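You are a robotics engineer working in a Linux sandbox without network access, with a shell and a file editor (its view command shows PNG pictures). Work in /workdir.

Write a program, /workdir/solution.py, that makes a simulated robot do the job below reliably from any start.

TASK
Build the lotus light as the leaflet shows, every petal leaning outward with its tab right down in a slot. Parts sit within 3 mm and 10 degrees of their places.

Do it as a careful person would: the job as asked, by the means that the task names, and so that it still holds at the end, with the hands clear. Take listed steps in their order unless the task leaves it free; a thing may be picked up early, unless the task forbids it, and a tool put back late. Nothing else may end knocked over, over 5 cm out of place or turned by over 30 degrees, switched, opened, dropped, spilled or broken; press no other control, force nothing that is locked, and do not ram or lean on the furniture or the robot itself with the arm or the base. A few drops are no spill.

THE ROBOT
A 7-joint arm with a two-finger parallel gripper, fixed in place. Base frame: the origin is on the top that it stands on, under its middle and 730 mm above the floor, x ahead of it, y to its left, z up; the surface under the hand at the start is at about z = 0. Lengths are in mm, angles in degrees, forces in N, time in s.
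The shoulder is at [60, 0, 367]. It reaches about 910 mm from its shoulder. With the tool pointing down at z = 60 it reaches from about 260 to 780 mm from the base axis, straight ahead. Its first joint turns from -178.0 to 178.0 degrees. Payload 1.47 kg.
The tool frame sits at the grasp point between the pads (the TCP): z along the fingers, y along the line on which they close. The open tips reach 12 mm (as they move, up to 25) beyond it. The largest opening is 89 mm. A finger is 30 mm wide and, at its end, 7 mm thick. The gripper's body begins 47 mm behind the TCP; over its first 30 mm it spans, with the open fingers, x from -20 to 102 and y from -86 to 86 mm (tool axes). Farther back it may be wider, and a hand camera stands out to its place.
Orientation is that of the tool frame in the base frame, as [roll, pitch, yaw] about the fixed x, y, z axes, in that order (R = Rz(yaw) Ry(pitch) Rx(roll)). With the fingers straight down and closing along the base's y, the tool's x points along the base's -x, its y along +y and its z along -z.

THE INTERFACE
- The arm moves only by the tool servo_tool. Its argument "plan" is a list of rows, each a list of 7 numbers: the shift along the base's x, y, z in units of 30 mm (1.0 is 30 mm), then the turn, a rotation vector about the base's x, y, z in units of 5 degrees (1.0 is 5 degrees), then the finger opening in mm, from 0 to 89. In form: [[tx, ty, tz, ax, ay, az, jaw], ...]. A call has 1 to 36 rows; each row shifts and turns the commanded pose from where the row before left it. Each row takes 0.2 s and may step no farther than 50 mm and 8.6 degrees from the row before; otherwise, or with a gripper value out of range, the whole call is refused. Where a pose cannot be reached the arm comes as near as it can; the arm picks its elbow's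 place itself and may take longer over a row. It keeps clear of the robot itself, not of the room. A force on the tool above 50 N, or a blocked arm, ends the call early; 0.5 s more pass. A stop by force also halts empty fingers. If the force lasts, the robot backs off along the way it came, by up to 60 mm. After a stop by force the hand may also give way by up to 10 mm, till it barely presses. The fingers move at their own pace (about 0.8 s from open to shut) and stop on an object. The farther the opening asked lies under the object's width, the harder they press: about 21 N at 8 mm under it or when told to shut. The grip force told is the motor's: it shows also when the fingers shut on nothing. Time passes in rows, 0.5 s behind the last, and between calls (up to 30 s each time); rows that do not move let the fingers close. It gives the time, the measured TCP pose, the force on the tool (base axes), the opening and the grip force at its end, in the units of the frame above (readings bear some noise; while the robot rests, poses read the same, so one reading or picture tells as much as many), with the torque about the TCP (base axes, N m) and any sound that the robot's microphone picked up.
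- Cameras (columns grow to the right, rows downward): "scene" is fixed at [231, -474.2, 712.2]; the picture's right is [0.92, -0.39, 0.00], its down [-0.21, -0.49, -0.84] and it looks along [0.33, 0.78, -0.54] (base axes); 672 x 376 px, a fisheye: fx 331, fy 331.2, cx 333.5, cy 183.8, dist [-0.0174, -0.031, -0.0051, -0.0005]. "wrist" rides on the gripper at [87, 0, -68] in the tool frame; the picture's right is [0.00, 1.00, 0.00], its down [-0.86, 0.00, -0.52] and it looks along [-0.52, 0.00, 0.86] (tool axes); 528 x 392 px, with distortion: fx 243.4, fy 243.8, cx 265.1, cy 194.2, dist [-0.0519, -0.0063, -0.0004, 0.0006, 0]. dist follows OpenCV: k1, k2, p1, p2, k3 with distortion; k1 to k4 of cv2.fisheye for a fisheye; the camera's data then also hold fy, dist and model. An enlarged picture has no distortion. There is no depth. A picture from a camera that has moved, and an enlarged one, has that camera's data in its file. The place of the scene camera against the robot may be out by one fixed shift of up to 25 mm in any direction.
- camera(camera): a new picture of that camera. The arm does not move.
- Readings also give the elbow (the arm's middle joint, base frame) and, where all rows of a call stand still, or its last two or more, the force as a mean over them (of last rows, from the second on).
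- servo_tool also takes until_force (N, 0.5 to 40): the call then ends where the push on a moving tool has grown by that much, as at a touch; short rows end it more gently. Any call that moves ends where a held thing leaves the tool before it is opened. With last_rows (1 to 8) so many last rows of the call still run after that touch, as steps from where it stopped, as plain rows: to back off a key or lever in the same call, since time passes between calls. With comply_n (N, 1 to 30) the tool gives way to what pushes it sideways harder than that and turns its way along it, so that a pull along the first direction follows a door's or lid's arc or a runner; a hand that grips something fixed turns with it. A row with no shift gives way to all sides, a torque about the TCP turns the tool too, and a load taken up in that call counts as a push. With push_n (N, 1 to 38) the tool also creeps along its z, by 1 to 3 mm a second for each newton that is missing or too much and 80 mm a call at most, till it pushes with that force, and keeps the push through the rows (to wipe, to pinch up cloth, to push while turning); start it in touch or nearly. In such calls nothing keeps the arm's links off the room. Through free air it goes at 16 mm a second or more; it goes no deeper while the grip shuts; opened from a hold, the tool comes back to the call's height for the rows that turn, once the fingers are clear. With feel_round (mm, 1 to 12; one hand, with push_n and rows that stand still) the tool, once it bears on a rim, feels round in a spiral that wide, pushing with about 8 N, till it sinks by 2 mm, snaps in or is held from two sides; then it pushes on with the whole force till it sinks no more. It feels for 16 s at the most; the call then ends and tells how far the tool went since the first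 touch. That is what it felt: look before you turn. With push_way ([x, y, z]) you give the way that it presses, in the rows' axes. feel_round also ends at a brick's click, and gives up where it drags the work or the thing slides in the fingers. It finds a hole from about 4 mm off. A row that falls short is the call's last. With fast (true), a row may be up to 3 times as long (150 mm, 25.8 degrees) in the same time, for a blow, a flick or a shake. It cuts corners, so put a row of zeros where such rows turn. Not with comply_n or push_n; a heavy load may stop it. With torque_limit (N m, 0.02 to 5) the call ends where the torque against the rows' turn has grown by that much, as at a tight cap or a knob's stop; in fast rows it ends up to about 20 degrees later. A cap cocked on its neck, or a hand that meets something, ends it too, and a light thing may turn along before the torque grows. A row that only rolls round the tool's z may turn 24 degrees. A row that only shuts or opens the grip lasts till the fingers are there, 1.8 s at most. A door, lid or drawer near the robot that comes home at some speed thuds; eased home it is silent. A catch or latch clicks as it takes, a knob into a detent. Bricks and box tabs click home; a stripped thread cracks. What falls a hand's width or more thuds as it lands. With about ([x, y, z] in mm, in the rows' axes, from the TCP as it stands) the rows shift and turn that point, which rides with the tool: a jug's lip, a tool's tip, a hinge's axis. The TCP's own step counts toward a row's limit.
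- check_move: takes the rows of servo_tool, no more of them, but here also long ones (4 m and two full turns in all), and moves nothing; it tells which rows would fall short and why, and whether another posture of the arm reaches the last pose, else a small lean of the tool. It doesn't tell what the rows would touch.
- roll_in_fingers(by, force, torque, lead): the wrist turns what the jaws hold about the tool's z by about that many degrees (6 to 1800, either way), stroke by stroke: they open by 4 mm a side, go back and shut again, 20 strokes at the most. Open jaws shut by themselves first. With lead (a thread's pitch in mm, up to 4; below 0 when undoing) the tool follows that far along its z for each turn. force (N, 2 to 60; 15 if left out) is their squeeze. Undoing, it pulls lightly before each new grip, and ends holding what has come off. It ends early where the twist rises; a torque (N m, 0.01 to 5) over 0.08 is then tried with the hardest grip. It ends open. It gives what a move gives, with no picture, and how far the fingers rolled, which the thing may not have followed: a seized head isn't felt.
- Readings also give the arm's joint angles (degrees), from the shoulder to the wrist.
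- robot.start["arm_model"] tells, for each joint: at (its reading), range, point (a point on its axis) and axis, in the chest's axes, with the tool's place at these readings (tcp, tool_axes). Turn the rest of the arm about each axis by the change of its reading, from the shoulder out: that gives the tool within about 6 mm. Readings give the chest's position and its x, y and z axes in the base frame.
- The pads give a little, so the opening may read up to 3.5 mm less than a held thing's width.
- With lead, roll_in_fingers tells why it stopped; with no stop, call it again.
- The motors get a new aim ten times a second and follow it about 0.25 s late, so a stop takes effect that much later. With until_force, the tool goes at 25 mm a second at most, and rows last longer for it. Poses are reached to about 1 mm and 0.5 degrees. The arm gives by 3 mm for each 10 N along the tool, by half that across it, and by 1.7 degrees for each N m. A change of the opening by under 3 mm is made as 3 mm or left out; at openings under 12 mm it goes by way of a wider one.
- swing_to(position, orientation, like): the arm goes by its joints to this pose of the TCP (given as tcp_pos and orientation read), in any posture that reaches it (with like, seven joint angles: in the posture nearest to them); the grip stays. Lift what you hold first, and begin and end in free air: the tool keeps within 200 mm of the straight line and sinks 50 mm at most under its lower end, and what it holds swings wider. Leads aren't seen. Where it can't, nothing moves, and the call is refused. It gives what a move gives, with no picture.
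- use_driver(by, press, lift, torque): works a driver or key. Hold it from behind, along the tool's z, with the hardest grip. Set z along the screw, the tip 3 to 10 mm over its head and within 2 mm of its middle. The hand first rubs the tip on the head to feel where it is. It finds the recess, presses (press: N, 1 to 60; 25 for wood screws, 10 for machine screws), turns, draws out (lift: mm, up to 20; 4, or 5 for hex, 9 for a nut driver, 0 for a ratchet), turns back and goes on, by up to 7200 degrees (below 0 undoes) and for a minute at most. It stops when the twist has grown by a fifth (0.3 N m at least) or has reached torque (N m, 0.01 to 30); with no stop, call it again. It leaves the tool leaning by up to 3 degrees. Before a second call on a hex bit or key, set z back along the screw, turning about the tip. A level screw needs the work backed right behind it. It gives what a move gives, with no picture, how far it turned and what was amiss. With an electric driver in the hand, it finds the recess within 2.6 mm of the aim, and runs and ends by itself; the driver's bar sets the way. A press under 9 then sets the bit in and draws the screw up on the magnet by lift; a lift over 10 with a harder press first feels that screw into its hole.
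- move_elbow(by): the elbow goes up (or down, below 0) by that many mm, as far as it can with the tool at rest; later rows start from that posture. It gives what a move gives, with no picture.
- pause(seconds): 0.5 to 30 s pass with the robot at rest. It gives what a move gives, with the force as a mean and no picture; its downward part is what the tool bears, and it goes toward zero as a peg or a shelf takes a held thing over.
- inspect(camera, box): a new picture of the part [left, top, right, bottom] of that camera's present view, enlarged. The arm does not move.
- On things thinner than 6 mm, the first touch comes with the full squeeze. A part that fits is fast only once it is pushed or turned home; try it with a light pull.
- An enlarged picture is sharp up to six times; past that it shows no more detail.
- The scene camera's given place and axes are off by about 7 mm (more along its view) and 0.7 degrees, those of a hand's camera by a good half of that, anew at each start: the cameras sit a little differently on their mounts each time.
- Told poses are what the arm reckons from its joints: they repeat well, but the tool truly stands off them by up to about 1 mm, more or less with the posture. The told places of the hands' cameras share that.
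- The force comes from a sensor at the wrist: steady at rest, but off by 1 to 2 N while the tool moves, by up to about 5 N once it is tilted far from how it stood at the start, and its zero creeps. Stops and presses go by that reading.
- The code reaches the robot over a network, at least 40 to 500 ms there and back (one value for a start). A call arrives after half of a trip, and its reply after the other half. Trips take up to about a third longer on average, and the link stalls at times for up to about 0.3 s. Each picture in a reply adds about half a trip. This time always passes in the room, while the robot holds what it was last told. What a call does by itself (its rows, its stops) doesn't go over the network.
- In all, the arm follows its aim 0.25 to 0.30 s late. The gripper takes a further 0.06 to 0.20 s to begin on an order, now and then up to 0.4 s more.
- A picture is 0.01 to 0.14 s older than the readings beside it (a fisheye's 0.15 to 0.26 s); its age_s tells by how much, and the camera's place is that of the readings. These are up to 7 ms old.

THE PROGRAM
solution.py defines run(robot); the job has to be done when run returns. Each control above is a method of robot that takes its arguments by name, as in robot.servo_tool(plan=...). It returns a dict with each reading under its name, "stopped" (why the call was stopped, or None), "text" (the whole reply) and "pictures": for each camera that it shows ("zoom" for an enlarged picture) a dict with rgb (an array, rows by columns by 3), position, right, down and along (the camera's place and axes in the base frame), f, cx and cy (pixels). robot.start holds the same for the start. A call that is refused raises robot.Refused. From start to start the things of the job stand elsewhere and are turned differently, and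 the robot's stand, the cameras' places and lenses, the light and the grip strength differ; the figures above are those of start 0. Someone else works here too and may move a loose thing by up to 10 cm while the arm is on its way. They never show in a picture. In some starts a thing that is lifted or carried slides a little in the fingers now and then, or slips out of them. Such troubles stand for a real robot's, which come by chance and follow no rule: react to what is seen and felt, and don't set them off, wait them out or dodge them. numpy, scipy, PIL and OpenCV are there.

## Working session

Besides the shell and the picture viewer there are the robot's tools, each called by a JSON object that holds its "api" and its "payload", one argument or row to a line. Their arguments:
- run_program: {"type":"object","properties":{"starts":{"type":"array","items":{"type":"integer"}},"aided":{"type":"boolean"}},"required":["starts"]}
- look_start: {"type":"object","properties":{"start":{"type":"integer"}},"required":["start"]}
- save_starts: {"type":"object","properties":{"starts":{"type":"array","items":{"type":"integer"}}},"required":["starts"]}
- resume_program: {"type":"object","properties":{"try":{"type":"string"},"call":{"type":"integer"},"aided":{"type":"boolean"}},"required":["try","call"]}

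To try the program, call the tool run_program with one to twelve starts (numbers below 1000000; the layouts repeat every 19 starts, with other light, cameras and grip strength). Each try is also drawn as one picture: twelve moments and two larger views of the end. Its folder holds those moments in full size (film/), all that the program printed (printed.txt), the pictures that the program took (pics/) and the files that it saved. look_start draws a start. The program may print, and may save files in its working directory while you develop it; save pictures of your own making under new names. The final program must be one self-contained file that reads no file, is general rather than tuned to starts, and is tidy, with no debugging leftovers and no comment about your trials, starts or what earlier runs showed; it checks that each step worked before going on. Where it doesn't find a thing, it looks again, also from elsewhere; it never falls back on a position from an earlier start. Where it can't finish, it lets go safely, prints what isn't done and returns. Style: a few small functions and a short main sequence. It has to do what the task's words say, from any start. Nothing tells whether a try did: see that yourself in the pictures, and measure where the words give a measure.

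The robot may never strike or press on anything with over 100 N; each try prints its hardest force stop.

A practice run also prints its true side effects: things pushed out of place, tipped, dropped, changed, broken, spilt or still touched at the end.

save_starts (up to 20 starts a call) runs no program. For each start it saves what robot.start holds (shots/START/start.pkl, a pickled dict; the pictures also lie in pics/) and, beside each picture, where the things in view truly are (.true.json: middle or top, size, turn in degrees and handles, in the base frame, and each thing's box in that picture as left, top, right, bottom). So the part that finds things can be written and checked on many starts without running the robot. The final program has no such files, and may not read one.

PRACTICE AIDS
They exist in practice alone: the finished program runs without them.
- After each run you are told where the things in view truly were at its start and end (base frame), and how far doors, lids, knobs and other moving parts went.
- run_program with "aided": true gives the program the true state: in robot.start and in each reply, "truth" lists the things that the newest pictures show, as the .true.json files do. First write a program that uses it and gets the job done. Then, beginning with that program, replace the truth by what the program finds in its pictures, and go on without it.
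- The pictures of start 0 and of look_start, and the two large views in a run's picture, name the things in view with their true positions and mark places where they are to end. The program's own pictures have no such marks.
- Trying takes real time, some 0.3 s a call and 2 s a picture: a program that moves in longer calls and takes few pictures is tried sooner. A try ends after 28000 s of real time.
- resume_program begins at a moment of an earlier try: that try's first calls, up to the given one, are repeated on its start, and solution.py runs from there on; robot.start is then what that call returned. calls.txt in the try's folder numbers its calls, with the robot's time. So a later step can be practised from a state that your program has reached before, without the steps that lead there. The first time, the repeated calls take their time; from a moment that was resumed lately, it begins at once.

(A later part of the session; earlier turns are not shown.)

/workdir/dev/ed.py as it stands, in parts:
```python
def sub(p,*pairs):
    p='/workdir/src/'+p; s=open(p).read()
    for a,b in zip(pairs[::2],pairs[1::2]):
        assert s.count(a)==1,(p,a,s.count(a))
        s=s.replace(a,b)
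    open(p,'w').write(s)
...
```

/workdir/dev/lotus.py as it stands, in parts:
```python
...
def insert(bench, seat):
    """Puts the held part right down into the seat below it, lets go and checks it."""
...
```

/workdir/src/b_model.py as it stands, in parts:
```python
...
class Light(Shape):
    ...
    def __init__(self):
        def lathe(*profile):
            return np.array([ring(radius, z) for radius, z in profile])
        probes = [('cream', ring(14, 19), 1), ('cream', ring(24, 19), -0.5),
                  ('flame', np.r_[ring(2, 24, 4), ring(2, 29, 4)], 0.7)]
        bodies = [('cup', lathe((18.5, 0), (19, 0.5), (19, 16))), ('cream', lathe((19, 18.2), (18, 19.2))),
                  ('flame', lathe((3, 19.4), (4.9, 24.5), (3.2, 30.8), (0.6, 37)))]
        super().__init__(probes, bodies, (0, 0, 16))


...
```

```bash
cd /workdir && cat src/c_vision.py src/d_arm.py
```

```text
# ---------------------------------------------------------------- pictures and model matching

class Eye:
    """What is learnt about the wrist camera: its mount and its colour cast."""

    def __init__(self, picture, tcp):
        self.mount = pose(camera_axes(picture).T @ (picture['position'] - np.array(tcp)))
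        self.f, self.middle = picture['f'], np.array([picture['cx'], picture['cy']])
        self.size, self.grey = np.array(picture['rgb'].shape[1::-1]), np.zeros(2)


def camera_axes(picture):
    return Rotation.from_matrix(np.c_[picture['right'], picture['down'], picture['along']]).as_matrix()


class View:
    """One undistorted picture with its camera."""

    def __init__(self, picture, hand, width, eye):
        self.rgb, self.hand, self.width, self.eye = picture['rgb'].astype(np.float32), hand, width, eye
        self.told = pose(hand[:3, 3], camera_axes(picture))
        self.f, self.middle = picture['f'], np.array([picture['cx'], picture['cy']])
        self.size = np.array(self.rgb.shape[1::-1])

    @property
    def pose(self):
        return self.told @ self.eye.mount

    def project(self, points):
        local = placed(inv(self.pose), points)
        return local[..., :2] * self.f / np.maximum(local[..., 2:], 1) + self.middle

    @cached_property
    def chroma(self):
        level = np.log(cv2.GaussianBlur(self.rgb, (0, 0), 1.0) + 3)
        return level[..., [0, 2]] - level[..., 1:2]

    @cached_property
    def contrast(self):
        mix = np.float32([[0.3, 0.5, 0.2], [1.5, -1.5, 0], [0, -1.5, 1.5]])
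        return cv2.GaussianBlur(self.rgb, (0, 0), 0.8) @ mix.T

    @cached_property
    def clear(self):
        """1 where the fingers are not in the picture."""
        mask = np.ones(self.rgb.shape[:2], np.float32)
        for low, high in finger_boxes(self.width):
            corners = self.project(placed(self.hand, grid(*zip(low - 1, high + 1))))
            cv2.fillConvexPoly(mask, cv2.convexHull(np.int32(corners.clip(-9999, 9999))), 0)
        return mask

    @cached_property
    def colours(self):
        """How well each pixel fits each material (0 to 1, a half if unknown), by hue against the board's."""
        red, blue = np.moveaxis(self.chroma - self.eye.grey.astype(np.float32), -1, 0)
        level = self.contrast[..., 0]
        lit = ramp(level, 35, 55)
        pale = lit * ramp(np.abs(red + 0.005 - 0.15 * blue), 0.065, 0.035)
        maps = dict(pink=lit * ramp(red, 0.12, 0.22) * ramp(blue, -0.2, -0.1),
                    white=pale * ramp(blue, -0.04, -0.08) * ramp(blue, -0.34, -0.27),
                    collar=lit * ramp(np.abs(red + 0.02), 0.11, 0.07) * ramp(np.abs(blue + 0.38), 0.19, 0.12),
                    cream=lit * ramp(np.abs(red - 0.02), 0.08, 0.05) * ramp(np.abs(blue + 0.2), 0.12, 0.07),
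                    flame=ramp(red, 0.08, 0.16) * ramp(blue, -0.5, -0.65),
                    green=ramp(red, -0.12, -0.2) * ramp(blue, -0.3, -0.42),
                    board=ramp(np.hypot(red, blue), 0.1, 0.06), cup=0.5 * lit,
                    dark=ramp(level / (cv2.GaussianBlur(level, (0, 0), 12) + 1), 0.9, 0.6))
        maps['candle'] = np.maximum(maps['cream'], maps['flame']) * cv2.dilate(maps['flame'], np.ones((31, 31)))
        return {name: (0.5 + (fit - 0.5) * self.clear).astype(np.float32) for name, fit in maps.items()}


def sample(image, pixels, outside=0.0):
    flat = pixels.reshape(-1, pixels.shape[-2], 2).astype(np.float32)
    values = cv2.remap(image, flat, None, cv2.INTER_LINEAR, borderValue=(outside,) * 4)
    return values.reshape(pixels.shape[:-1] + image.shape[2:])


def match(shape, poses, views):
    """How well the probes fit at each pose: 1 at best, 0 where nothing is seen."""
    score = 0
    for view, (colour, points, weight) in product(views, shape.probes):
        seen = sample(view.colours[colour], view.project(placed(poses, points)), 0.5)
        score = score + weight * (2 * seen.mean(-1) - 1)
    return score / len(views) / sum(abs(weight) for _, _, weight in shape.probes)


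def search(shape, seeds, views, spread, keep=1, rounds=9, tries=60):
    """Climbs from each seed pose by ever smaller random steps; gives the best poses."""
    best, spread = np.array(seeds) @ pose(shape.centre), np.array(spread, float)
    for _ in range(rounds):
        steps = RANDOM.normal(size=(len(best), tries, 6)) * spread
        steps[:, 0] = 0
        poses = best[:, None] @ twist(steps)
        score = match(shape, poses @ pose(-shape.centre), views)
        order = np.argsort(-score.max(1))[:max(keep, int(0.75 * len(best)))]
        best, spread = poses[order, score.argmax(1)[order]], 0.75 * spread
    return best[:keep] @ pose(-shape.centre)


def find_edges(view, pixels, normals, colours, reach):
    """Offset along each normal of the clearest edge within reach, and how clear it is."""
    steps = np.arange(-reach - 1, reach + 1.01, 0.5)
    line = pixels[:, None] + normals[:, None] * steps[:, None]
    slope = norm(np.gradient(sample(view.contrast, line), 0.5, axis=1), axis=2)
    inside = np.zeros_like(slope)
    for colour in set(colours):
        chosen = colours == colour
        inside[chosen] = sample(view.colours[colour], line[chosen] - 3 * normals[chosen, None])
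    peak = (slope >= np.roll(slope, 1, 1)) & (slope >= np.roll(slope, -1, 1)) & (np.abs(steps) <= reach)
    merit = peak * np.sqrt(slope) * (0.4 + inside) * np.exp(-0.7 * (steps / reach) ** 2)
    at = (np.arange(len(line)), merit.argmax(1))
    near = np.maximum(slope - 0.6 * slope[at][:, None], 0) * (np.abs(steps - steps[at[1], None]) < 2)
    clear = ramp(slope[at], 1.5, 5) * peak[at] * (0.5 + 0.5 * inside[at])
    return (near * steps).sum(1) / (near.sum(1) + 1e-9), clear


def unhidden(points, eye, others):
    """Which points no other thing hides from the eye."""
    shown = np.ones(len(points), bool)
    for shape, T in others:
        local, source = placed(inv(T), points), placed(inv(T), eye)[0]
        near = norm(np.cross(unit(local - source), shape.centre - source), axis=1) < shape.radius
        if near.any():
            shown[near] &= shape.first_hit(source, local[near])[0] > 1
    return shown


def refine(shape, start, views, doubt, others=(), squeeze=1.0, reaches=(4, 3, 2, 1.2, 0.8, 0.6)):
    """Fits the outline to edges. doubt: how far each shift, turn and the squeeze may be off.

    Gives the pose and the share of the outline that lies on an edge.
    """
    def posed(x):
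        scale = np.eye(4) + np.diag([0, 1, 0, 0]) * (squeeze - 1 + x[..., 6, None, None])
        return start @ pose(shape.centre) @ twist(x) @ scale @ pose(-shape.centre)

    x, doubt, quality = np.zeros(7), np.r_[doubt, 0][:7] + 1e-4, 0
    for reach in reaches:
        slopes, errors, weights = [], [], []
        for view in views:
            T, eye = posed(x), view.pose[:3, 3]
            points, sides, colours = shape.outline(placed(inv(T), eye)[0])
            scale = view.f / norm(placed(T, shape.centre) - eye)
            pixels, span = view.project(placed(T, points)), max(2, np.ceil(reach * scale))
            shown = ((pixels > span + 2) & (pixels < view.size - span - 3)).all(1)
            shown &= (sample(view.clear, pixels) > 0.5) | (norm(placed(T, points) - eye, axis=1) < 135)
            shown[shown] = unhidden(placed(T, points + 0.3 * sides)[shown], eye, others)
            if not shown.any():
                continue
            points, pixels = points[shown], pixels[shown]
            normals = unit(view.project(placed(T, points + 0.01 * sides[shown])) - pixels)
            offset, clear = find_edges(view, pixels, normals, colours[shown], span)
            moved = view.project(placed(posed(x + 1e-3 * np.eye(7)), points)) - pixels
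            noise = max(0.6, span / 4)
            slopes.append((moved * normals).sum(-1).T / 1e-3 / noise)
            errors.append(offset / noise)
            weights.append(clear)
        if not slopes:
            return start, 0
        J, error, weight = (np.concatenate(column) for column in (slopes, errors, weights))
        step = np.zeros(7)
        for _ in range(6):
            w = 0.25 * weight / (1 + (error - J @ step) ** 2)
            step = np.linalg.solve((J.T * w) @ J + np.diag(doubt ** -2), (J.T * w) @ error - x / doubt ** 2)
        x, quality = x + step, np.mean(weight / (1 + (error - J @ step) ** 2 / 2))
    return start @ pose(shape.centre) @ twist(x) @ pose(-shape.centre), quality


# ---------------------------------------------------------------- the arm and the room

DOWN = turn('y', 180)
HOVER = 190


class Trouble(Exception):
    """A step could not be done."""


def fingertip(width):
    """How far the fingertips reach beyond the TCP."""
    return np.sqrt(55 ** 2 - (width / 2 - 8.9) ** 2) - 30


def finger_boxes(width):
    tip, y = fingertip(width), width / 2
    one = np.array([[[-15.5, y, tip - 41], [15.5, y + 7, tip]], [[-8, y, tip - 41], [8, y + 13, tip - 9.5]],
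                    [[-14, y, tip - 62], [14, y + 24, tip - 28]]])
    other = one * [1, -1, 1]
    return np.r_[one, np.sort(other, axis=1)]


def hand_boxes(width):
    y = width / 2 + 45
    return np.r_[finger_boxes(width), [[[-26, -y, -95], [26, y, -44]], [[-42, -60, -170], [42, 60, -70]],
                                       [[-61, -20, -130], [-28, 20, -80]], [[30, -30, -112], [117, 30, -62]]]]


def hand_points(width):
    """Points on the hand's surface, closest together at the fingertips."""
    counts = [(9, 3, 7), (5, 3, 5), (3, 2, 2)] * 2 + [(3, 5, 3)] * 4
    return np.concatenate([grid(*map(np.linspace, low, high, count))
                           for (low, high), count in zip(hand_boxes(width), counts)])


def solid(T, low, high, is_round=False):
    low, high = np.array(low, float), np.array(high, float)
    return inv(T @ pose((low + high) / 2)), (high - low) / 2, is_round


def distance(points, solids):
    """Distance of each point from the nearest of some boxes and upright cylinders."""
    nearest = np.full(points.shape[:-1], np.inf)
    for inverse, half, is_round in solids:
        local = np.abs(placed(inverse, points))
        if is_round:
            local[..., 0], local[..., 1] = norm(local[..., :2], axis=-1), 0
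        nearest = np.minimum(nearest, (local - half).max(-1))
    return nearest


def clearance(poses, points, solids):
    """For poses close to each other: how far the points placed by each keep from the solids (12 at most)."""
    near = points[distance(placed(poses.mean(0), points), solids) < 24]
    return distance(placed(poses, near), solids).min(-1, initial=12)


TABLE = solid(shift(), (-2e3, -2e3, -500), (2e3, 2e3, 0))
MOUNT = [solid(shift(), (-170, -137, 0), (141, 219, 104)), solid(shift(-110, 175), (-50, -50, 0), (50, 50, 2e3), True)]
TRUNK = [solid(shift(60), (-75, -75, 0), (75, 75, 300), True), solid(shift(60), (-110, -110, 280), (110, 110, 450), True)]


def furniture(board, leaflet):
    """The walls, the leaflet, and the board with its racks."""
    racks = [((-75, y - 11, 0), (55, y + 11, 22)) for y in (260, -230)]
    racks += [((-120, y - 11, 0), (100, y + 11, 22)) for y in (370, -330)]
    walls = [((340, -2e3, 0), (900, 2e3, 2e3)), ((-2e3, -900, 0), (2e3, -575, 2e3))]
    return ([solid(board, *box) for box in [((-161, -401, -50), (161, 401, 6))] + racks + walls]
            + [solid(leaflet @ SLOPE, (-5, -216, -260), (335, 216, 5))])


def strain(joints):
    """How awkward each posture is: twisted, near a joint's end, or with a straight wrist."""
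    _, _, swivel, elbow, twirl, wrist, roll = np.abs(joints).T
    return (0.5 * swivel + np.minimum(twirl, 70) + 4 * np.maximum(0, 25 - wrist)
            + 3 * np.maximum(0, elbow - 155) + 3 * np.maximum(0, roll - 155))


class Arm:
    """Moves the arm and reckons its postures."""

    def __init__(self, robot):
        self.robot, self.reading, model = robot, robot.start, robot.start['arm_model']
        chest = np.array(robot.start['chest position'])
        self.zero, self.axes = np.array(model['at']), unit(np.array(model['axis']))
        self.points, self.limits = np.array(model['point']) + chest, np.array(model['range']).T
        self.tool = pose(model['tcp'] + chest, Rotation.from_matrix(np.array(model['tool_axes']).T).as_matrix())
        self.aim, self.opening, self.barred = self.pose, min(89, self.width), []

    @property
    def pose(self):
        rotation = Rotation.from_euler('xyz', self.reading['orientation'], degrees=True)
        return pose(self.reading['tcp_pos'], rotation.as_matrix())

    @property
    def width(self):
        return self.reading['width']

    @property
    def joints(self):
        return np.array(self.reading['joint angles'])

    def forward(self, joints):
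        """Tool poses, joint places and joint axes for rows of joint angles."""
        turns = Rotation.from_rotvec(((joints - self.zero)[..., None] * self.axes).reshape(-1, 3), degrees=True)
        turns = turns.as_matrix().reshape(-1, 7, 3, 3)
        links = pose(self.points - (turns @ self.points[..., None])[..., 0], turns)
        for i in range(1, 7):
            links[:, i] = links[:, i - 1] @ links[:, i]
        return (links[:, 6] @ self.tool, placed(links, self.points[:, None])[:, :, 0],
                (links[..., :3, :3] @ self.axes[..., None])[..., 0])

    def inverse(self, target, joints, rounds):
        """Joint angles for the target from each row of guesses, and which of them reach it."""
        low, high = self.limits + [[10], [-10]]
        for _ in range(rounds):
            T, places, axes = self.forward(joints)
            error = np.c_[(target - T)[:, :3, 3] / 300, np.radians(rotation_vector(target @ inv(T)))]
            J = np.concatenate([np.cross(axes, T[:, None, :3, 3] - places) / 300, axes], 2)
            for _ in range(2):
                step = (J @ np.linalg.solve(J.transpose(0, 2, 1) @ J + 1e-3 * np.eye(6), error[..., None]))[..., 0]
                J = J * ~((joints <= low) & (step < 0) | (joints >= high) & (step > 0))[..., None]
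            step *= np.minimum(1, 0.5 / (np.abs(step).max(1, keepdims=True) + 1e-9))
            joints = np.clip(joints + np.degrees(step), low, high)
        return joints, norm(error, axis=1) < 2e-3

    def link_gap(self, joints, solids):
        """Least distance of the arm's links from the solids and of its wrist from its own trunk."""
        T, places, _ = self.forward(joints)
        chain = np.concatenate([places[:, [2, 3, 4, 6]], placed(T, [[0, 0, -170]])], 1)
        spheres = np.concatenate([chain[:, :-1] + t * np.diff(chain, axis=1) for t in (0, 0.33, 0.67)], 1)
        return np.minimum(distance(spheres, solids).min(1) - 65, distance(chain[:, 2:], TRUNK).min(1) - 45)

    def posture(self, path, solids):
        """A good posture for the last pose of a short path, from which all of it can be followed."""
        heading = np.degrees(np.arctan2(path[0][1, 3], path[0][0, 3] - self.points[0, 0]))
        shapes = [(0, 15, 0, 50), (-50, 15, 0, 50), (50, 15, 0, 50), (-80, -15, 0, 50), (80, -15, 0, 50)]
        shapes += [(swivel, 10, twirl, -40) for swivel in (-30, 30) for twirl in (-155, 155)]
        joints = np.array([[heading + swivel, shoulder, -0.8 * swivel, 135, twirl, wrist, roll]
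                           for swivel, shoulder, twirl, wrist in shapes for roll in range(-160, 161, 80)], float)
        cost = np.zeros(len(joints))
        for index, target in enumerate(path):
            before, (joints, reached) = joints, self.inverse(target, joints, 8 if index else 25)
            reached &= self.link_gap(joints, solids) > 0
            if index:
                reached &= np.abs(joints - before).max(1) < 35
            joints, cost = joints[reached], np.maximum(cost, strain(joints))[reached]
            if not len(joints):
                return None
        cost += 0.1 * np.abs(joints - self.joints).sum(1)
        allowed = [q for q in joints[cost.argsort()] if all(np.abs(q - bad).max() > 15 for bad in self.barred)]
        return allowed[0] if allowed else None

    def move(self, target, opening=None, step=45, **guard):
        """Goes straight to the target; gives the reason if it was stopped."""
        self.opening = self.opening if opening is None else float(np.clip(opening, 0, 89))
        way, swivel = (target - self.aim)[:3, 3], rotation_vector(target @ inv(self.aim))
        count = int(np.clip(np.ceil(max(norm(way) / step, norm(swivel) / 8)), 1, 36))
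        row = [*(way / count / 30).tolist(), *(swivel / count / 5).tolist(), self.opening]
        self.reading = self.robot.servo_tool(plan=[row] * count, **guard)
        self.aim = self.pose if self.reading['stopped'] else target.copy()
        self.aim[:3, 3] += 0.4 * (self.pose - self.aim)[:3, 3]
        return self.reading['stopped']

    def grip(self, opening):
        self.move(self.aim, opening)

    def can_reach(self, target):
        """Whether the arm, from its present posture, can go straight to the target."""
        row = [*((target - self.aim)[:3, 3] / 12 / 30).tolist(), 0, 0, 0, self.opening]
        return 'fall short' not in self.robot.check_move(plan=[row] * 12)['text']

    def swing(self, joints, halvings=2):
        """Goes by the joints to a posture, in halves if need be; tells whether it got there."""
        target = self.forward(joints[None])[0][0]
        angles = Rotation.from_matrix(target[:3, :3]).as_euler('xyz', degrees=True)
        try:
            self.reading = self.robot.swing_to(position=target[:3, 3].tolist(), orientation=angles.tolist(),
                                               like=joints.tolist())
        except self.robot.Refused:
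            return halvings > 0 and all(self.swing(q, halvings - 1) for q in ((self.joints + joints) / 2, joints))
        self.aim = self.pose if self.reading['stopped'] else target
        return not self.reading['stopped']

    def travel(self, goal, solids, load):
        """Swings to a posture, by way of a drawn-in one where the direct way is not free."""
        def drawn_in(joints):
            wrist = self.forward(joints[None])[1][0, 4] - self.points[0]
            return np.array([np.degrees(np.arctan2(wrist[1], wrist[0])), -15, 0, 135, 0, 60, joints[6]])

        def gap(route):
            stops = [self.joints] + route
            joints = np.concatenate([np.linspace(a, b, 25) for a, b in zip(stops, stops[1:])])
            tool = placed(self.forward(joints)[0], np.r_[hand_points(self.width)[::3], load])
            return min(self.link_gap(joints, solids).min(), distance(tool, solids + TRUNK).min(), 5)

        first, last = drawn_in(self.joints), drawn_in(goal)
        routes = [[goal], [(first + last) / 2, goal], [first, last, goal]]
        if not any(all(map(self.swing, route)) for route in sorted(routes, key=gap, reverse=True)):
            raise Trouble('the arm found no way to its next place')


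def raised(T, height):
    return shift(z=height) @ T


def hovering(T):
    return raised(T, max(HOVER - T[2, 3], 0))



def lean(hand):
    return np.degrees(np.arccos(np.clip(-hand[2, 2], -1, 1)))
```

```bash
cd /workdir && cat src/e_job.py src/f_plan.py
```

```text
# ---------------------------------------------------------------- looking

class Bench:
    """What is known of the workplace, and the looks that keep it up to date."""

    def __init__(self, robot):
        self.arm = Arm(robot)
        self.eye = Eye(robot.start['pictures']['wrist'], robot.start['tcp_pos'])
        self.fixed, self.loose, self.seated = [TABLE] + MOUNT, [], []
        self.board = self.leaflet = self.base = self.held = None
        self.setbacks = 0

    def solids(self):
        if self.base is None:
            return self.fixed
        return self.fixed + [solid(self.base, (-65, -65, -20), (65, 65, 0), True),
                             solid(self.base, (-85, -85, -20), (85, 85, -14), True)]

    def things(self, but=None):
        """Each known part with its pose."""
        return ([thing for thing in self.loose if thing is not but]
                + [(part, self.base @ seat) for part, seat in self.seated])

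    def free_seats(self, part):
        """The empty seats for a part, those far from the robot first."""
        free = [seat for seat in SEATS[part] if all(norm((seat - taken)[:3, 3]) > 5 for _, taken in self.seated)]
        return sorted(free, key=lambda seat: -round(norm((self.base @ seat)[:2, 3])))

    def gap(self, hands, width, but=None):
        """Least room round the hand on its way straight down to each of some nearby poses."""
        points, boxes = hand_points(width), [solid(shift(), *box) for box in hand_boxes(width)]
        near = [placed(T, part.cloud) for part, T in self.things(but) if norm((T - hands[0])[:2, 3]) < 230]
        near, gap = np.concatenate(near + [np.zeros((0, 3))]), np.full(len(hands), np.inf)
        for height in (0, 10, 22, 36, 60):
            if gap.max() > 0:
                above = raised(hands, height)
                gap = np.min([gap, clearance(above, points, self.solids() + TRUNK), clearance(inv(above), near, boxes)], 0)
        return gap

    def posture(self, hand):
        """A posture above this pose from which the hand can go straight down to it."""
        top = hovering(hand)
        return self.arm.posture([hand, pose((hand + top)[:3, 3] / 2, hand[:3, :3]), top], self.solids())

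    def travel(self, joints):
        """Rises clear of the parts, then swings to a posture."""
        if self.arm.pose[2, 3] < HOVER - 5:
            self.arm.move(hovering(self.arm.aim))
        load = placed(self.held[1], self.held[0].cloud[::20]) if self.held else np.zeros((0, 3))
        self.arm.travel(joints, self.solids() + [solid(shift(), (-2e3, -2e3, 0), (2e3, 2e3, 95))], load)

    def approach(self, hand):
        """Goes to a place above this pose; tells whether the hand can go down to it from there."""
        for _ in range(2):
            joints = self.posture(hand)
            if joints is None:
                break
            with suppress(Trouble):
                self.travel(joints)
                if self.arm.can_reach(hand):
                    return True
            self.arm.barred.append(joints)
        return False

    def photo(self, point, radius):
        """An enlarged picture of what lies within a radius of a point."""
        eye, hand = self.eye, self.arm.pose
        local = placed(inv(hand @ self.camera_in_hand), point)[0]
        half = eye.size / 2 * np.clip(2 * eye.f * radius / norm(local) / eye.size[1], 1 / 6, 1)
        middle = np.clip(local[:2] / local[2] * eye.f + eye.middle, half, eye.size - half)
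        reply = self.arm.robot.inspect(camera='wrist', box=np.r_[middle - half, middle + half].tolist())
        return View(reply['pictures']['zoom'], hand, self.arm.width, eye)

    @cached_property
    def camera_in_hand(self):
        start = self.arm.robot.start
        rotation = Rotation.from_euler('xyz', start['orientation'], degrees=True).as_matrix()
        picture = start['pictures']['wrist']
        return inv(pose(start['tcp_pos'], rotation)) @ pose(picture['position'], camera_axes(picture))

    def look(self, point, radius, away, headings, count, leans=(15, 0, 30, -15)):
        """Pictures of a point from the first few headings that the arm can take."""
        views, taken = [], []
        ray = self.camera_in_hand[:3, 3] + away * np.array([-0.26, 0, 0.966])
        for heading, lean in product(headings, leans):
            if len(views) == count or any(abs((heading - other + 180) % 360 - 180) < 40 for other in taken):
                continue
            hand = pose(point) @ turn('z', heading) @ turn('y', -lean) @ DOWN @ pose(-ray)
            joints = self.gap(hand[None], 60)[0] > 10 and self.arm.posture([hand], self.solids())
            if np.ndim(joints):
                with suppress(Trouble):
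                    self.travel(joints)
                    views.append(self.photo(point, radius))
                    taken.append(heading)
        return views

    def find_workplace(self):
        """Finds the base, the board and the leaflet, and learns the camera's errors."""
        self.arm.grip(20)
        views = []
        for headings in ((-55, 0, 55), (-85, -28, 28, 85)):
            for heading in headings:
                self.travel(np.array([heading, -29, 0, 127, 0, 72, 0], float))
                views.append(self.photo(placed(self.arm.pose @ self.camera_in_hand, [0, 0, 400])[0], 400))
            self.eye.grey = board_hue(views)
            self.base = find_base(views)
            if self.base is not None:
                break
        else:
            raise Trouble('the lotus base was not found')
        self.map_room(views)
        self.calibrate()
        self.map_room(views)

    def map_room(self, views):
        x, y = self.base[:2, 3]
        seeds = [shift(x, y) @ turn('z', yaw) @ shift(35) for yaw in range(-90, 90, 6)]
        board = search(BOARD, seeds, views, (25, 25, 0, 0, 0, 3), rounds=14)[0]
        board = refine(BOARD, board, views, (10, 10, 0, 0, 0, 2), reaches=(16, 12, 8, 5))[0]
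        self.board = board @ turn('z', 180 * (board[:2, 0] @ board[:2, 3] < 0))
        seeds = [self.board @ shift(175, y) for y in range(-150, 151, 25)]
        self.leaflet = search(LEAFLET, seeds, views, (10, 12, 0, 0, 0, 1.5))[0]
        self.fixed = [TABLE] + MOUNT + furniture(self.board, self.leaflet)

    def calibrate(self):
        """Finds the camera's true mount and the base's pose from looks round the base."""
        centre = self.base[:3, 3]
        headings = np.degrees(np.arctan2(centre[1], centre[0])) + np.array([-140, -65, 65, 140, 180, 100, -100, 20, -20])
        views = self.look(centre, 80, 250, headings, 4, leans=(12, 0, -12))
        views += self.look(centre, 80, 250, headings[::-1], 2, leans=(-14, 28))
        fits = []
        for view in views:
            seeds = fits[:1] and [fits[0][1]] or [self.base @ turn('z', yaw) for yaw in range(0, 72, 6)]
            T = search(BASE, seeds, [view], (4, 4, 2, 0, 0, 2))[0]
            T, quality = refine(BASE, T, [view], (5, 5, 5, 1, 1, 3))
            if quality > 0.5:
                fits.append((view, T))
        if len(fits) < 3:
            raise Trouble('the slots of the base could not be made out')
        marks, mount, base = BASE.edges[0][::7], self.eye.mount, fits[0][1]
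        base = shift(*base[:2, 3], 26) @ turn('z', rotation_vector(base)[2])
        pixels = [view.project(placed(T, marks)) for view, T in fits]

        def misfit(x):
            self.eye.mount, self.base = mount @ twist(x[:6]), base @ shift(*x[6:9]) @ turn('z', x[9])
            errors = [view.project(placed(self.base, marks)) - seen for (view, _), seen in zip(fits, pixels)]
            return np.r_[np.ravel(errors) / 2, x[:6] / [5, 5, 5, 1, 1, 1], x[8] / 0.7]
        self.cal = misfit(least_squares(misfit, np.zeros(10), diff_step=None, x_scale=[1, 1, 1, .2, .2, .2, 1, 1, 1, 1]).x)

    def survey(self, spot):
        """Looks at the table round a spot and notes what lies there."""
        spot, facing = np.r_[spot[:2], 25], rotation_vector(self.board)[2] - 90
        views = self.look(spot, 185, 400, facing + np.array([-55, 0, 55, -95, 95, -135, 135, 180]), 3)
        self.loose = [(part, T) for part, T in self.loose if norm(T[:2, 3] - spot[:2]) > 170]
        if len(views) < 2:
            return
        if norm(spot - self.base[:3, 3]) < 60:
            self.review(views)
        cloud = spot + grid(range(-230, 231, 7), range(-230, 231, 7), range(-16, 45, 15))
        cloud = cloud[(distance(cloud, self.solids()) > 0) & (placed(inv(self.board), cloud)[:, 1] < 590)]
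        for part in SEATS:
            known = self.things() + [(LEAFLET, self.leaflet)]
            self.loose += [(part, T) for T in detect(part, views, cloud, known, self.solids())]
        DEBUG('survey', spot, [[p.name, inv(self.board) @ T] for p, T in self.loose])

    def review(self, views):
        """Finds the base anew, and which of its seats are properly filled."""
        if not self.track_base(views):
            seeds = [find_base(views)]
            if seeds[0] is None:
                raise Trouble('the lotus base was lost from view')
            seeds = [seeds[0] @ turn('z', yaw) for yaw in range(0, 72, 6)]
            fits = [refine(BASE, T, views, (5, 5, 0.5, 0, 0, 4)) for T in search(BASE, seeds, views, (3, 3, 0, 0, 0, 2), 4)]
            self.base = max(fits, key=lambda fit: fit[1])[0]
        seats = [(LIGHT, SEATS[LIGHT][0])] + [(part, seat) for part in (PINK, WHITE) for seat in SEATS[part]]
        self.seated = [(part, seat) for part, seat in seats if match(part, self.base @ seat, views) > 0.2]
        self.seated = [(part, seat) for part, seat in self.seated if self.sits(part, seat, views)]

    def track_base(self, views):
        """Corrects the base's pose; tells whether it was seen about where it was."""
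        others = self.things() + ([(self.held[0], self.arm.pose @ self.held[1])] if self.held else [])
        T, quality = refine(BASE, self.base, views, (1.5, 1.5, 0.4, 0.1, 0.1, 1), others)
        DEBUG('  base', inv(self.base) @ T, quality)
        if quality > 0.5:
            self.base = T
        return quality > 0.5

    def sits(self, part, seat, views):
        """Whether the pictures show a part right down in its seat."""
        home = self.base @ seat
        others = [(BASE, self.base)] + [(kind, T) for kind, T in self.things() if norm((T - home)[:3, 3]) > 5]
        fits = [refine(part, raised(home, height), views, (0.7, 0.7, 2, 2, 3, 2), others) for height in (0, 5)]
        T, quality = max(fits, key=lambda fit: fit[1])
        off = inv(home) @ T
        DEBUG('  sits', part.name, off, quality)
        return quality > 0.45 and norm(off[:3, 3]) < 1.8 and norm(rotation_vector(off)) < 7

    def measure_held(self, view):
        """Corrects where the held part is in the hand."""
        part, before = self.held
        squeeze, others = min(1, (self.arm.width + 1) / part.width), [(BASE, self.base)] + self.things()

        def fit(starts):
            doubt = (0.7, 0.7, 0.7, 2, 4, 2, 0.04 * part.soft)
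            return max((refine(part, T, [view], doubt, others, squeeze if part.soft else 1) for T in starts),
                       key=lambda fit: fit[1])
        T, quality = fit([view.hand @ before])
        if quality < 0.65:
            pivots = [view.hand @ before @ pivot(part, angle) for angle in range(-40, 41, 8)]
            T, quality = fit([T, *pivots, *search(part, pivots, [view], (4, 1, 4, 3, 6, 3), keep=3)])
        DEBUG('  held', inv(view.hand @ before) @ T, quality, self.arm.width, self.arm.reading['finger_force'])
        if quality < 0.4:
            raise Trouble(f'the {part.name} could not be made out in the fingers')
        self.held = part, inv(view.hand) @ T


def pivot(part, angle):
    """A turn of a part about the line between the points where it is held."""
    return pose(part.centre) @ turn('y', angle) @ pose(-part.centre)


def board_hue(views):
    """The hue of the dark board, which is the darkest of the table round the robot."""
    table = grid(range(150, 650, 10), range(-600, 600, 10), [6])
    table = table[(norm(table, axis=1) < 650) & (distance(table, MOUNT) > 70)]
    samples = np.concatenate([sample(np.dstack([view.chroma, view.contrast[..., 0], view.clear]), view.project(table))
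                              for view in views])
    samples = samples[samples[:, 3] > 0.99]
    return np.median(samples[samples[:, 2] < np.percentile(samples[:, 2], 25), :2], axis=0)


def find_base(views):
    places = pose(grid(range(100, 750, 15), range(-650, 650, 15), [26]))
    T = search(BASE, places[np.argsort(-match(BASE, places, views))[:5]], views, (8, 8, 0, 0, 0, 20))[0]
    return T if max(match(BASE, T, [view]) for view in views) > 0.5 else None


def detect(part, views, cloud, known, solids):
    """Poses of the parts of one kind that stand out at these candidate points."""
    def blot(shape, T):
        for view in views:
            outline = cv2.convexHull(np.int32(view.project(placed(T, shape.cloud)).clip(-9999, 9999)))
            cv2.fillConvexPoly(view.colours[part.colour], outline, 0.5)

    def is_free(T):
        return distance(placed(T, part.cloud), solids).min() > -(part.sunk + 4) and T[2, 3] > -3

    for shape, T in known:
        blot(shape, T)
    found = []
    for _ in range(14):
        heat = np.array([sample(cv2.blur(v.colours[part.colour], (9, 9)), v.project(cloud), 0.5) for v in views])
        heat = heat.mean(0) + heat.min(0)
        if heat.max() < 1.25:
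            break
        peak = cloud[heat.argmax()]
        cloud = cloud[norm(cloud - peak, axis=1) > 20]
        seeds = [pose(peak) @ attitude @ pose(-part.centre) for attitude in part.attitudes]
        others = known + [(part, T) for T in found]
        fits = [refine(part, T, views, (5, 5, 5, 10, 10, 10), others)
                for T in search(part, seeds, views, (7, 7, 7, 10, 10, 10), keep=3, rounds=10)]
        T, quality = max(fits, key=lambda fit: fit[1] * is_free(fit[0]))
        DEBUG('detect', part.name, peak, T, [q for _, q in fits], match(part, T, views))
        if quality > 0.5 and match(part, T, views) > 0.25 and is_free(T):
            found.append(T)
            blot(part, T)
    return found


# ---------------------------------------------------------------- choosing a grasp

PAD_SPOTS = grid((-12, -8.5, -5, 0, 6), (3, 4.5, 6, 9))


def ways(bench, thing, goals, attitudes):
    """Grasps that leave the hand room where a part lies and at one of the goals, each with its merit.

    attitudes: (cost, turn of the hand about the part's centre) pairs to choose from.
    """
    def worth(gap):
        return np.where(gap > 0.6, 0.35 * np.log(gap.clip(0.6, 5)), -np.inf)

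    (part, T), (side, depth) = thing, PAD_SPOTS.T
    hold = np.log(depth) + 0.5 * np.log(np.minimum(15.5 - np.abs(side), 9))
    offsets = DOWN @ pose(np.c_[-side, 0 * side, depth - fingertip(part.width)])
    options = [(cost + (lean(T @ attitude @ DOWN) / 50) ** 2 + 0.3 * bench.setbacks * RANDOM.random(), attitude)
               for cost, attitude in attitudes if lean(T @ attitude @ DOWN) < 63]
    for cost, attitude in sorted(options, key=lambda option: option[0]):
        grasps = pose(part.centre) @ attitude @ offsets
        merit = hold - cost + worth(bench.gap(T @ grasps, part.width + 6, thing))
        if np.isinf(merit.max()) or bench.posture(T @ grasps[merit.argmax()]) is None:
            continue
        for goal in goals:
            if lean(goal @ grasps[0]) < 78:
                total = merit + worth(bench.gap(goal @ grasps, part.width - 4, thing))
                if np.isfinite(total.max()) and bench.posture(goal @ grasps[total.argmax()]) is not None:
                    yield total.max(), grasps[total.argmax()]
                    break


def ways_to_seat(bench, thing):
    """Grasps that let the camera watch the part go into its seat."""
    part = thing[0]
    attitudes = [(((angle + 5) / 32) ** 2, spin @ turn('y', -angle)) for spin in part.spins for angle in part.leans]
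    return ways(bench, thing, [bench.base @ seat for seat in bench.free_seats(part)], attitudes)


def ways_to_rest(bench, thing):
    """Any grasps by which the part can be laid down handier."""
    attitudes = [(0, spin @ turn('y', angle) @ turn('z', flip))
                 for spin in thing[0].spins for angle in range(0, 360, 10) for flip in (0, 180)]
    return ways(bench, thing, resting_poses(bench, thing[0]), attitudes)


def resting_poses(bench, part):
    """Poses just above free places on the board, where the part comes to lie handy for its seat."""
    def above(place, tilt):
        T = place @ turn('y', tilt) @ pose(-part.centre)
        return raised(T, 9 - placed(T, part.cloud)[:, 2].min())

    def handy(place):
        taken = [placed(T, kind.centre)[0] for kind, T in bench.things()]
        return (all(norm(other - place[:3, 3]) > 85 for other in taken)
                and distance(place[:3, 3] + ring(50, 10), bench.solids()).min() > 0
                and any(ways_to_seat(bench, (part, raised(above(place, part.rests[0]), -3)))))

    spots = placed(bench.board, grid(range(-100, 101, 50), (-165, -120, -60, 0, 60, 120, 185), [0]))
    spots = sorted(spots, key=lambda spot: abs(norm(spot) - 430))
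    places = [pose(spot) @ turn('z', np.degrees(np.arctan2(spot[1], spot[0])) + yaw)
              for spot in spots for yaw in (90, -90, 135, -135, 45, -45)]
    places = list(islice(filter(handy, places), 4))
    return [above(place, tilt) for tilt in part.rests for place in places]


def choose(bench, part):
    """The next part of this kind to pick up, upright ones first, and the grasp for it."""
    things = sorted((thing for thing in bench.loose if thing[0] is part),
                    key=lambda thing: round(-3 * thing[1][2, 2]) + 0.3 * bench.setbacks * RANDOM.random())
    for planner, thing in product((ways_to_seat, ways_to_rest), things):
        options = list(islice(planner(bench, thing), 4))
        if options:
            return thing, max(options, key=lambda option: option[0])[1]
    raise Trouble(f'no way was found to take hold of a {part.name}')
```

```bash
cd /workdir && cat src/g_steps.py dev/z_dev.py dev/z_log.py dev/z_full.py dev/build.sh dev/ed.py dev/v.py dev/off.py
```

```text
# ---------------------------------------------------------------- the steps of the job

def find(bench, part):
    """Looks for a loose part, first where the kit keeps it, then all over the table."""
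    kept = {LIGHT: (60, -60), PINK: (-5, 310), WHITE: (-5, -280)}[part]
    elsewhere = sorted(product((-180, 40), (-440, -220, 220, 440)), key=lambda spot: norm(np.subtract(spot, kept)))
    for x, y in [kept, inv(bench.board)[:2] @ bench.base[:, 3], *elsewhere, (-180, 0), (140, 0)]:
        if any(kind is part for kind, _ in bench.loose):
            return
        bench.survey(placed(bench.board, (x, y, 0))[0])
    raise Trouble(f'no {part.name} was found')


def squeeze(bench, opening, target, **guard):
    """Changes the opening on the way to a target; a held part follows the tips, which reach out as they close."""
    arm, (part, in_hand) = bench.arm, bench.held
    before = fingertip(min(arm.width, part.width))
    arm.move(target, opening, **guard)
    bench.held = part, shift(z=part.soft * (fingertip(min(arm.width, part.width)) - before)) @ in_hand


def check_held(bench):
    part = bench.held[0]
    DEBUG('  grip', bench.arm.opening, bench.arm.width, bench.arm.reading['finger_force'])
    if bench.arm.reading['finger_force'] < 0.8:
        bench.held = None
        raise Trouble(f'the {part.name} is not in the fingers')


def pick(bench, thing, grasp):
    """Takes a part from above, after two looks to see that it still lies there."""
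    arm, (part, T) = bench.arm, thing
    if not bench.approach(T @ grasp):
        raise Trouble(f'the {part.name} is out of reach')
    views, others = [], bench.things(thing) + [(BASE, bench.base)]
    for height in (HOVER - (T @ grasp)[2, 3], 45):
        arm.move(raised(T @ grasp, height), part.width + 6)
        views.append(bench.photo(placed(T, part.centre)[0], 48))
        T, quality = refine(part, T, views, (1, 1, 0.7, 2, 2, 2), others)
        DEBUG('  seen', inv(thing[1]) @ T, quality)
        if quality < 0.5:
            raise Trouble(f'the {part.name} is no longer where it was')
    arm.move(T @ grasp, until_force=3)
    if norm((arm.pose - T @ grasp)[:3, 3]) > 2.5:
        raise Trouble(f'the fingers met something on the way to the {part.name}')
    bench.loose = [other for other in bench.loose if other is not thing]
    bench.held = part, inv(arm.pose) @ T
    squeeze(bench, part.width - 6, arm.aim)
    DEBUG('  closed', arm.width, arm.reading['finger_force'], arm.reading['force'])
    arm.move(raised(arm.aim, 20), step=8)
    squeeze(bench, part.width - 12, arm.aim)
    check_held(bench)
    arm.move(hovering(arm.aim))
    check_held(bench)
    bench.measure_held(bench.photo(placed(arm.pose @ bench.held[1], (0, 0, 10))[0], 42))


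def carry(bench, goals):
    """Brings the held part above the first goal that the hand has room at; gives its number."""
    part, in_hand = bench.held
    for index, goal in enumerate(goals):
        hand = goal @ inv(in_hand)
        if lean(hand) < 80 and bench.gap(hand[None], part.width - 8)[0] > 0 and bench.approach(hand):
            check_held(bench)
            return index
    return None


def release(bench):
    arm, part = bench.arm, bench.held[0]
    arm.grip(part.width + 4)
    bench.held = None
    arm.move(raised(arm.aim, 40), step=12)


def enter(bench, seat, views):
    """Lines the held part up over its seat by eye and dips it in; tells whether it went in."""
    arm, part = bench.arm, bench.held[0]
    mouth = seat @ shift(z=part.sunk * (part is LIGHT))
    for height in (14, 3, -4):
        hand = raised(bench.base @ seat, part.sunk + height) @ inv(bench.held[1])
        arm.move(hand, **({'until_force': 2.5} if height < 10 else {}))
        check_held(bench)
        views = views[:1] + [bench.photo(placed(bench.base @ mouth, (4, 0, 22))[0], 45)]
        bench.measure_held(views[1])
        bench.track_base(views)
        off = inv(bench.base @ seat) @ arm.pose @ bench.held[1]
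        DEBUG('  enter', height, off, 'tip', placed(off, (0, 0, -14 * part.soft))[0], arm.reading['force'])
    return off[2, 3] < part.sunk - 2 and norm(off[:2, 3]) < 2.5


def insert(bench, seat):
    """Puts the held part right down into the seat below it, lets go and checks it."""
    arm, part = bench.arm, bench.held[0]
    views = [bench.photo(bench.base[:3, 3], 85)]
    if not bench.track_base(views):
        raise Trouble('the base is no longer where it was')
    for _ in range(4):
        if enter(bench, seat, views):
            break
        arm.move(raised(arm.aim, 10))
    else:
        raise Trouble(f'the {part.name} did not go into its seat')
    arm.move(raised(bench.base @ seat, -1.5) @ inv(bench.held[1]), step=4, until_force=3)
    DEBUG('  home', inv(bench.base @ seat) @ arm.pose @ bench.held[1], arm.reading['force'], arm.width, arm.reading['finger_force'])
    release(bench)
    views = [bench.photo(placed(bench.base @ seat, (4, 0, 22))[0], 55)]
    bench.seated.append((part, seat))
    if not (bench.track_base(views) and bench.sits(part, seat, views)):
        bench.seated.pop()
        raise Trouble(f'the {part.name} does not sit right')


def lay_down(bench):
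    """Lays the held part on a free place of the board."""
    arm, part = bench.arm, bench.held[0]
    goals = resting_poses(bench, part)
    index = carry(bench, goals)
    if index is None:
        raise Trouble(f'no place was found to lay the {part.name} down')
    hand = goals[index] @ inv(bench.held[1])
    arm.move(raised(hand, 25))
    arm.move(hand, until_force=3)
    release(bench)
    bench.survey(goals[index][:3, 3])


def place(bench):
    """Seats the held part if the camera can watch it go in; else lays it down for a better grasp."""
    part, in_hand = bench.held
    angle = np.degrees(np.arctan2(-in_hand[0, 2], -in_hand[2, 2]))
    watched = not part.soft or in_hand[1, 1] > 0.9 and part.leans[0] - 8 < angle < part.leans[-1] + 6
    seats = bench.free_seats(part) if watched and bench.setbacks % 3 < 2 else []
    index = carry(bench, [bench.base @ seat for seat in seats])
    DEBUG('place', part.name, angle, watched, index)
    if index is None:
        lay_down(bench)
    else:
        insert(bench, seats[index])
        bench.setbacks = 0


def recover(bench):
    """After a mishap: frees the hand and looks afresh at what lies below it."""
    arm, spot = bench.arm, bench.arm.pose[:3, 3]
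    bench.setbacks += 1
    if bench.held is None and arm.opening < 48:
        arm.grip(48)
    bench.survey(bench.base[:3, 3] if norm((spot - bench.base[:3, 3])[:2]) < 110 else spot)


def missing(bench):
    return [part for part in SEATS for _ in range(part.count - sum(kind is part for kind, _ in bench.seated))]


def build(bench):
    """Seats part after part in the leaflet's order, until a last look shows them all in place."""
    step = None
    for _ in range(30):
        try:
            if step:
                step, _ = None, recover(bench)
            if not missing(bench):
                bench.survey(bench.base[:3, 3])
            if not missing(bench) or bench.setbacks > 8:
                return
            if bench.held is None:
                find(bench, missing(bench)[0])
                thing, grasp = choose(bench, missing(bench)[0])
                DEBUG('PICK', thing[0].name, inv(bench.board) @ thing[1], 'grasp', inv(grasp) @ pose(thing[0].centre) @ DOWN, 'lean', lean(thing[1] @ grasp), time.process_time())
                pick(bench, thing, grasp)
            place(bench)
        except Trouble as trouble:
            print(f'Looking again: {trouble}.')
            step = recover


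def run(robot):
    bench = Bench(robot)
    try:
        bench.find_workplace()
        build(bench)
        if bench.held:
            lay_down(bench)
    except Trouble as trouble:
        print(f'Stopped: {trouble}.')
    bench.arm.move(hovering(bench.arm.aim))
    left = ', '.join(part.name for part in missing(bench))
    print(f'Not in place: {left}.' if left else 'The lotus light is built.')

import pickle, time
np.set_printoptions(precision=2, suppress=True, linewidth=200)
def show(a):
    if isinstance(a,np.ndarray) and a.shape==(4,4): return f'{a[:3,3].round(2)}<{Rotation.from_matrix(a[:3,:3]).as_euler("ZYX",degrees=True).round(1)}'
    if isinstance(a,(float,np.floating)): return f'{a:.2f}'
    if isinstance(a,list): return '['+' '.join(map(show,a))+']'
    return str(a)
LOG=[None]
def DEBUG(*a): print(*map(show,a),file=LOG[0],flush=True)
LOG[0]=open('log.txt','w')
_print=print
def print(*a,**k):
    _print(*a,**k)
    if not k: _print('!!',*a,file=LOG[0],flush=True)
_photo=Bench.photo; _n=[0]
def photo(self,point,radius):
    v=_photo(self,point,radius); _n[0]+=1
    pickle.dump(dict(rgb=np.uint8(v.rgb),hand=v.hand,width=v.width,told=v.told,f=v.f,middle=v.middle,mount=self.eye.mount,grey=self.eye.grey,base=self.base,board=self.board,point=point,held=self.held and (self.held[0].name,self.held[1]),things=[(p.name,T) for p,T in self.things()],t=self.arm.reading['t']),open(f'v{_n[0]:03d}.pkl','wb')); DEBUG('photo',_n[0],self.arm.reading['t'],v.hand)
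    return v
Bench.photo=photo
_swing=Arm.swing
def swing(self,q,h=2):
    q0=self.joints; ok=_swing(self,q,h); e=np.abs(self.joints-q)[[1,3,4,5,6]].max()
    if not ok or e>12 or h<2: DEBUG('SWING',ok,h,q.round(),q0.round(),self.joints.round(),self.reading['stopped'])
    return ok
Arm.swing=swing
_move=Arm.move
def move(self,T,*a,**k):
    s=_move(self,T,*a,**k); e=norm((self.pose-T)[:3,3])
    if s or e>2: DEBUG('  move',self.reading['t'],'short by',(self.pose-T)[:3,3],(s or '')[:90],[l for l in self.reading['text'].split('\n') if 'reach' in l or 'short' in l])
    return s
Arm.move=move
_cr=Arm.can_reach
def can_reach(self,T):
    ok=_cr(self,T); DEBUG('  reach',ok,self.joints.round()); return ok
Arm.can_reach=can_reach
_fw=Bench.find_workplace
def fw(b):
    _fw(b); DEBUG('base',b.base,'board',b.board,'leaflet',inv(b.board)@b.leaflet,'mount',b.eye.mount,'grey',b.eye.grey,'rms',np.sqrt(np.mean(b.cal[:-7]**2))*2,b.cal[-7:])
    pickle.dump(dict(base=b.base,board=b.board,leaflet=b.leaflet,start={k:v for k,v in b.arm.robot.start.items()}),open('state.pkl','wb'))
Bench.find_workplace=fw
#!/bin/sh
cd /workdir; cat src/*.py dev/z_dev.py > dev/lotus.py
[ -n "$1" ] && cat src/*.py dev/z_dev.py dev/z_log.py dev/$1 > solution.py
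exit 0
def sub(p,*pairs):
    p='/workdir/src/'+p; s=open(p).read()
    for a,b in zip(pairs[::2],pairs[1::2]):
        assert s.count(a)==1,(p,a,s.count(a))
        s=s.replace(a,b)
    open(p,'w').write(s)
def cut(p,a,b,new):
    p='/workdir/src/'+p; s=open(p).read(); i=s.index(a); j=s.index(b,i) if b else len(s); open(p,'w').write(s[:i]+new+s[j:])
from vis import *
run=sys.argv[1]; ids=[]
for a in sys.argv[2].split(','):
    a=a.split('-'); ids+=range(int(a[0]),int(a[-1])+1)
mode=sys.argv[3] if len(sys.argv)>3 else 'o'; tiles=[]; d0=glob.glob(f'/workdir/runs/{run}*')[0]
for i in ids:
    v=loadv(f'{d0}/v{i:03d}.pkl'); d=v.d
    try: n=pickle.load(open(f'{d0}/v{i+1:03d}.pkl','rb'))
    except Exception: n=d
    if 'r' in mode: tiles.append(label(bgr(v),i))
    if 'o' in mode:
        items=[(NAMES[k],T) for k,T in d['things']]+([(BASE,n['base'])] if n['base'] is not None else [])
        im=draw(v,items); h=n['held'] or d['held']
        if h and d['held']: im=draw(v,[(NAMES[h[0]],v.hand@h[1])],im,min(1,(v.width+1)/NAMES[h[0]].width))
        tiles.append(label(im,i))
    if 'c' in mode: tiles.append(cmap(v))
    if 'f' in mode: tiles.append(np.uint8(255*np.dstack([v.colours['cream'],v.colours['flame'],v.colours['flame']])))
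n=int(sys.argv[4]) if len(sys.argv)>4 else 3
sheet(tiles,n,k=min(1,3.3/n))
from vis import *
def bench_of(run,k=None):
    d0=glob.glob(f'/workdir/runs/{run}*')[0]; st=pickle.load(open(d0+'/state.pkl','rb'))
    class R: start=st['start']
    b=Bench(R); b.base=st['base']; b.board=st['board']; b.leaflet=st['leaflet']; b.fixed=[TABLE]+MOUNT+furniture(b.board,b.leaflet); b.dir=d0
    if k:
        v=loadv(f'{d0}/v{k:03d}.pkl'); d=v.d; b.base=d['base']; b.view=v; b.eye.mount=d['mount']; b.eye.grey=d['grey']
        for n,T in d['things']:
            s=[s for s in SEATS[NAMES[n]] if np.abs(b.base@s-T).max()<1e-6]
            if s: b.seated.append((NAMES[n],s[0]))
            else: b.loose.append((NAMES[n],T))
        if d['held']: b.held=(NAMES[d['held'][0]],d['held'][1])
        b.arm.reading=dict(b.arm.reading,tcp_pos=v.hand[:3,3],orientation=Rotation.from_matrix(v.hand[:3,:3]).as_euler('xyz',degrees=True),width=v.width)
    return b
```

```bash
cd /workdir && python - <<'E'
import sys; sys.path.insert(0,'dev')
from ed import *
sub('b_model.py',"""[('cup', lathe((18.5, 0), (19, 0.5), (19, 16))), ('cream', lathe((19, 18.2), (18, 19.2))),
                  ('flame', lathe((3, 19.4), (4.9, 24.5), (3.2, 30.8), (0.6, 37)))]""",
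"""[('cup', lathe((18, 0), (19, 1), (19, 16.4))), ('cream', lathe((19, 18.6), (18, 19.6))),
                  ('flame', lathe((2.75, 19.8), (4.9, 24.7), (2.95, 31.2), (0.6, 36.7)))]""")
E
dev/build.sh z_full.py; cat dev/vis.py; ls; ls runs | tail -5
```

```text
import sys,glob,pickle,time; sys.path.insert(0,'/workdir/dev')
from lotus import *
np.set_printoptions(precision=2,suppress=True,linewidth=180)
def load(fs,eye=None):
    ps=[pickle.load(open(f,'rb')) for f in fs]; eye=eye or Eye(ps[0],ps[0]['tcp']); return [View(p,p['tcp'],eye) for p in ps],ps
def draw(v,items,img=None,sq=1):
    im=np.uint8(v.rgb[...,::-1]).copy() if img is None else img
    for shape,T in items:
        T=T@np.diag([1,sq,1,1]); P,S,C=shape.outline(placed(inv(T),v.pose[:3,3])[0])
        for u in v.project(placed(T,P)):
            if np.abs(u).max()<3000: cv2.circle(im,tuple(int(k) for k in u*16),12,(0,255,255),-1,cv2.LINE_AA,shift=4)
    return im
def sheet(tiles,n,out='/tmp/m1.png',k=1):
    h=max(t.shape[0] for t in tiles); w=max(t.shape[1] for t in tiles); tiles=[np.pad(t,((0,h-t.shape[0]),(0,w-t.shape[1]),(0,0))) for t in tiles]
    while len(tiles)%n: tiles.append(tiles[0]*0)
    m=np.vstack([np.hstack(tiles[i:i+n]) for i in range(0,len(tiles),n)]); cv2.imwrite(out,cv2.resize(m,None,fx=k,fy=k,interpolation=cv2.INTER_AREA))
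def grey(views):
    c=np.concatenate([v.chroma[(v.contrast[...,0]>35)&(v.contrast[...,0]<85)] for v in views]); H,a,b=np.histogram2d(c[:,0],c[:,1],bins=40,range=[[-.02,.18],[-.05,.3]]); i,j=np.unravel_index(H.argmax(),H.shape); return np.array([a[i]+.0025,b[j]+.004])
def cmap(v):
    c=v.colours; return np.uint8(np.clip(c['pink'][...,None]*[200,0,255]+c['white'][...,None]*[255,255,255]+c['collar'][...,None]*[0,220,255]+c['green'][...,None]*[0,160,0]+c['board'][...,None]*[90,30,30],0,255))
def ang(T): return Rotation.from_matrix(T[:3,:3]).as_euler('ZYX',degrees=True)
NAMES={p.name:p for p in (PINK,WHITE,LIGHT)}
class E: pass
def loadv(f,eye=None):
    d=pickle.load(open(f,'rb')); v=View.__new__(View); v.rgb=d['rgb'].astype(np.float32); v.hand=d['hand']; v.width=d['width']; v.told=d['told']; v.f=d['f']; v.middle=d['middle']; v.size=np.array(v.rgb.shape[1::-1])
    if eye is None: eye=E(); eye.mount=d['mount']; eye.grey=d['grey']
    v.eye=eye; v.d=d; return v
def run_views(run):
    fs=sorted(glob.glob(f'/workdir/runs/{run}*/v*.pkl')); e=loadv(fs[-1]).eye; return [loadv(f,e) for f in fs]
def dots(v,P,im,c=(0,255,255)):
    for u in v.project(P):
        if np.abs(u).max()<3000: cv2.circle(im,tuple(int(k) for k in u*16),16,c,-1,cv2.LINE_AA,shift=4)
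    return im
def bgr(v): return np.uint8(v.rgb[...,::-1]).copy()
def label(im,t): cv2.putText(im,str(t),(4,18),0,.6,(0,255,255),2); return im
dev
pics
runs
shots
solution.py
src
start0
tools_truth.py
013_start4
014_start9
015_start9
016_start9
017_start9
```

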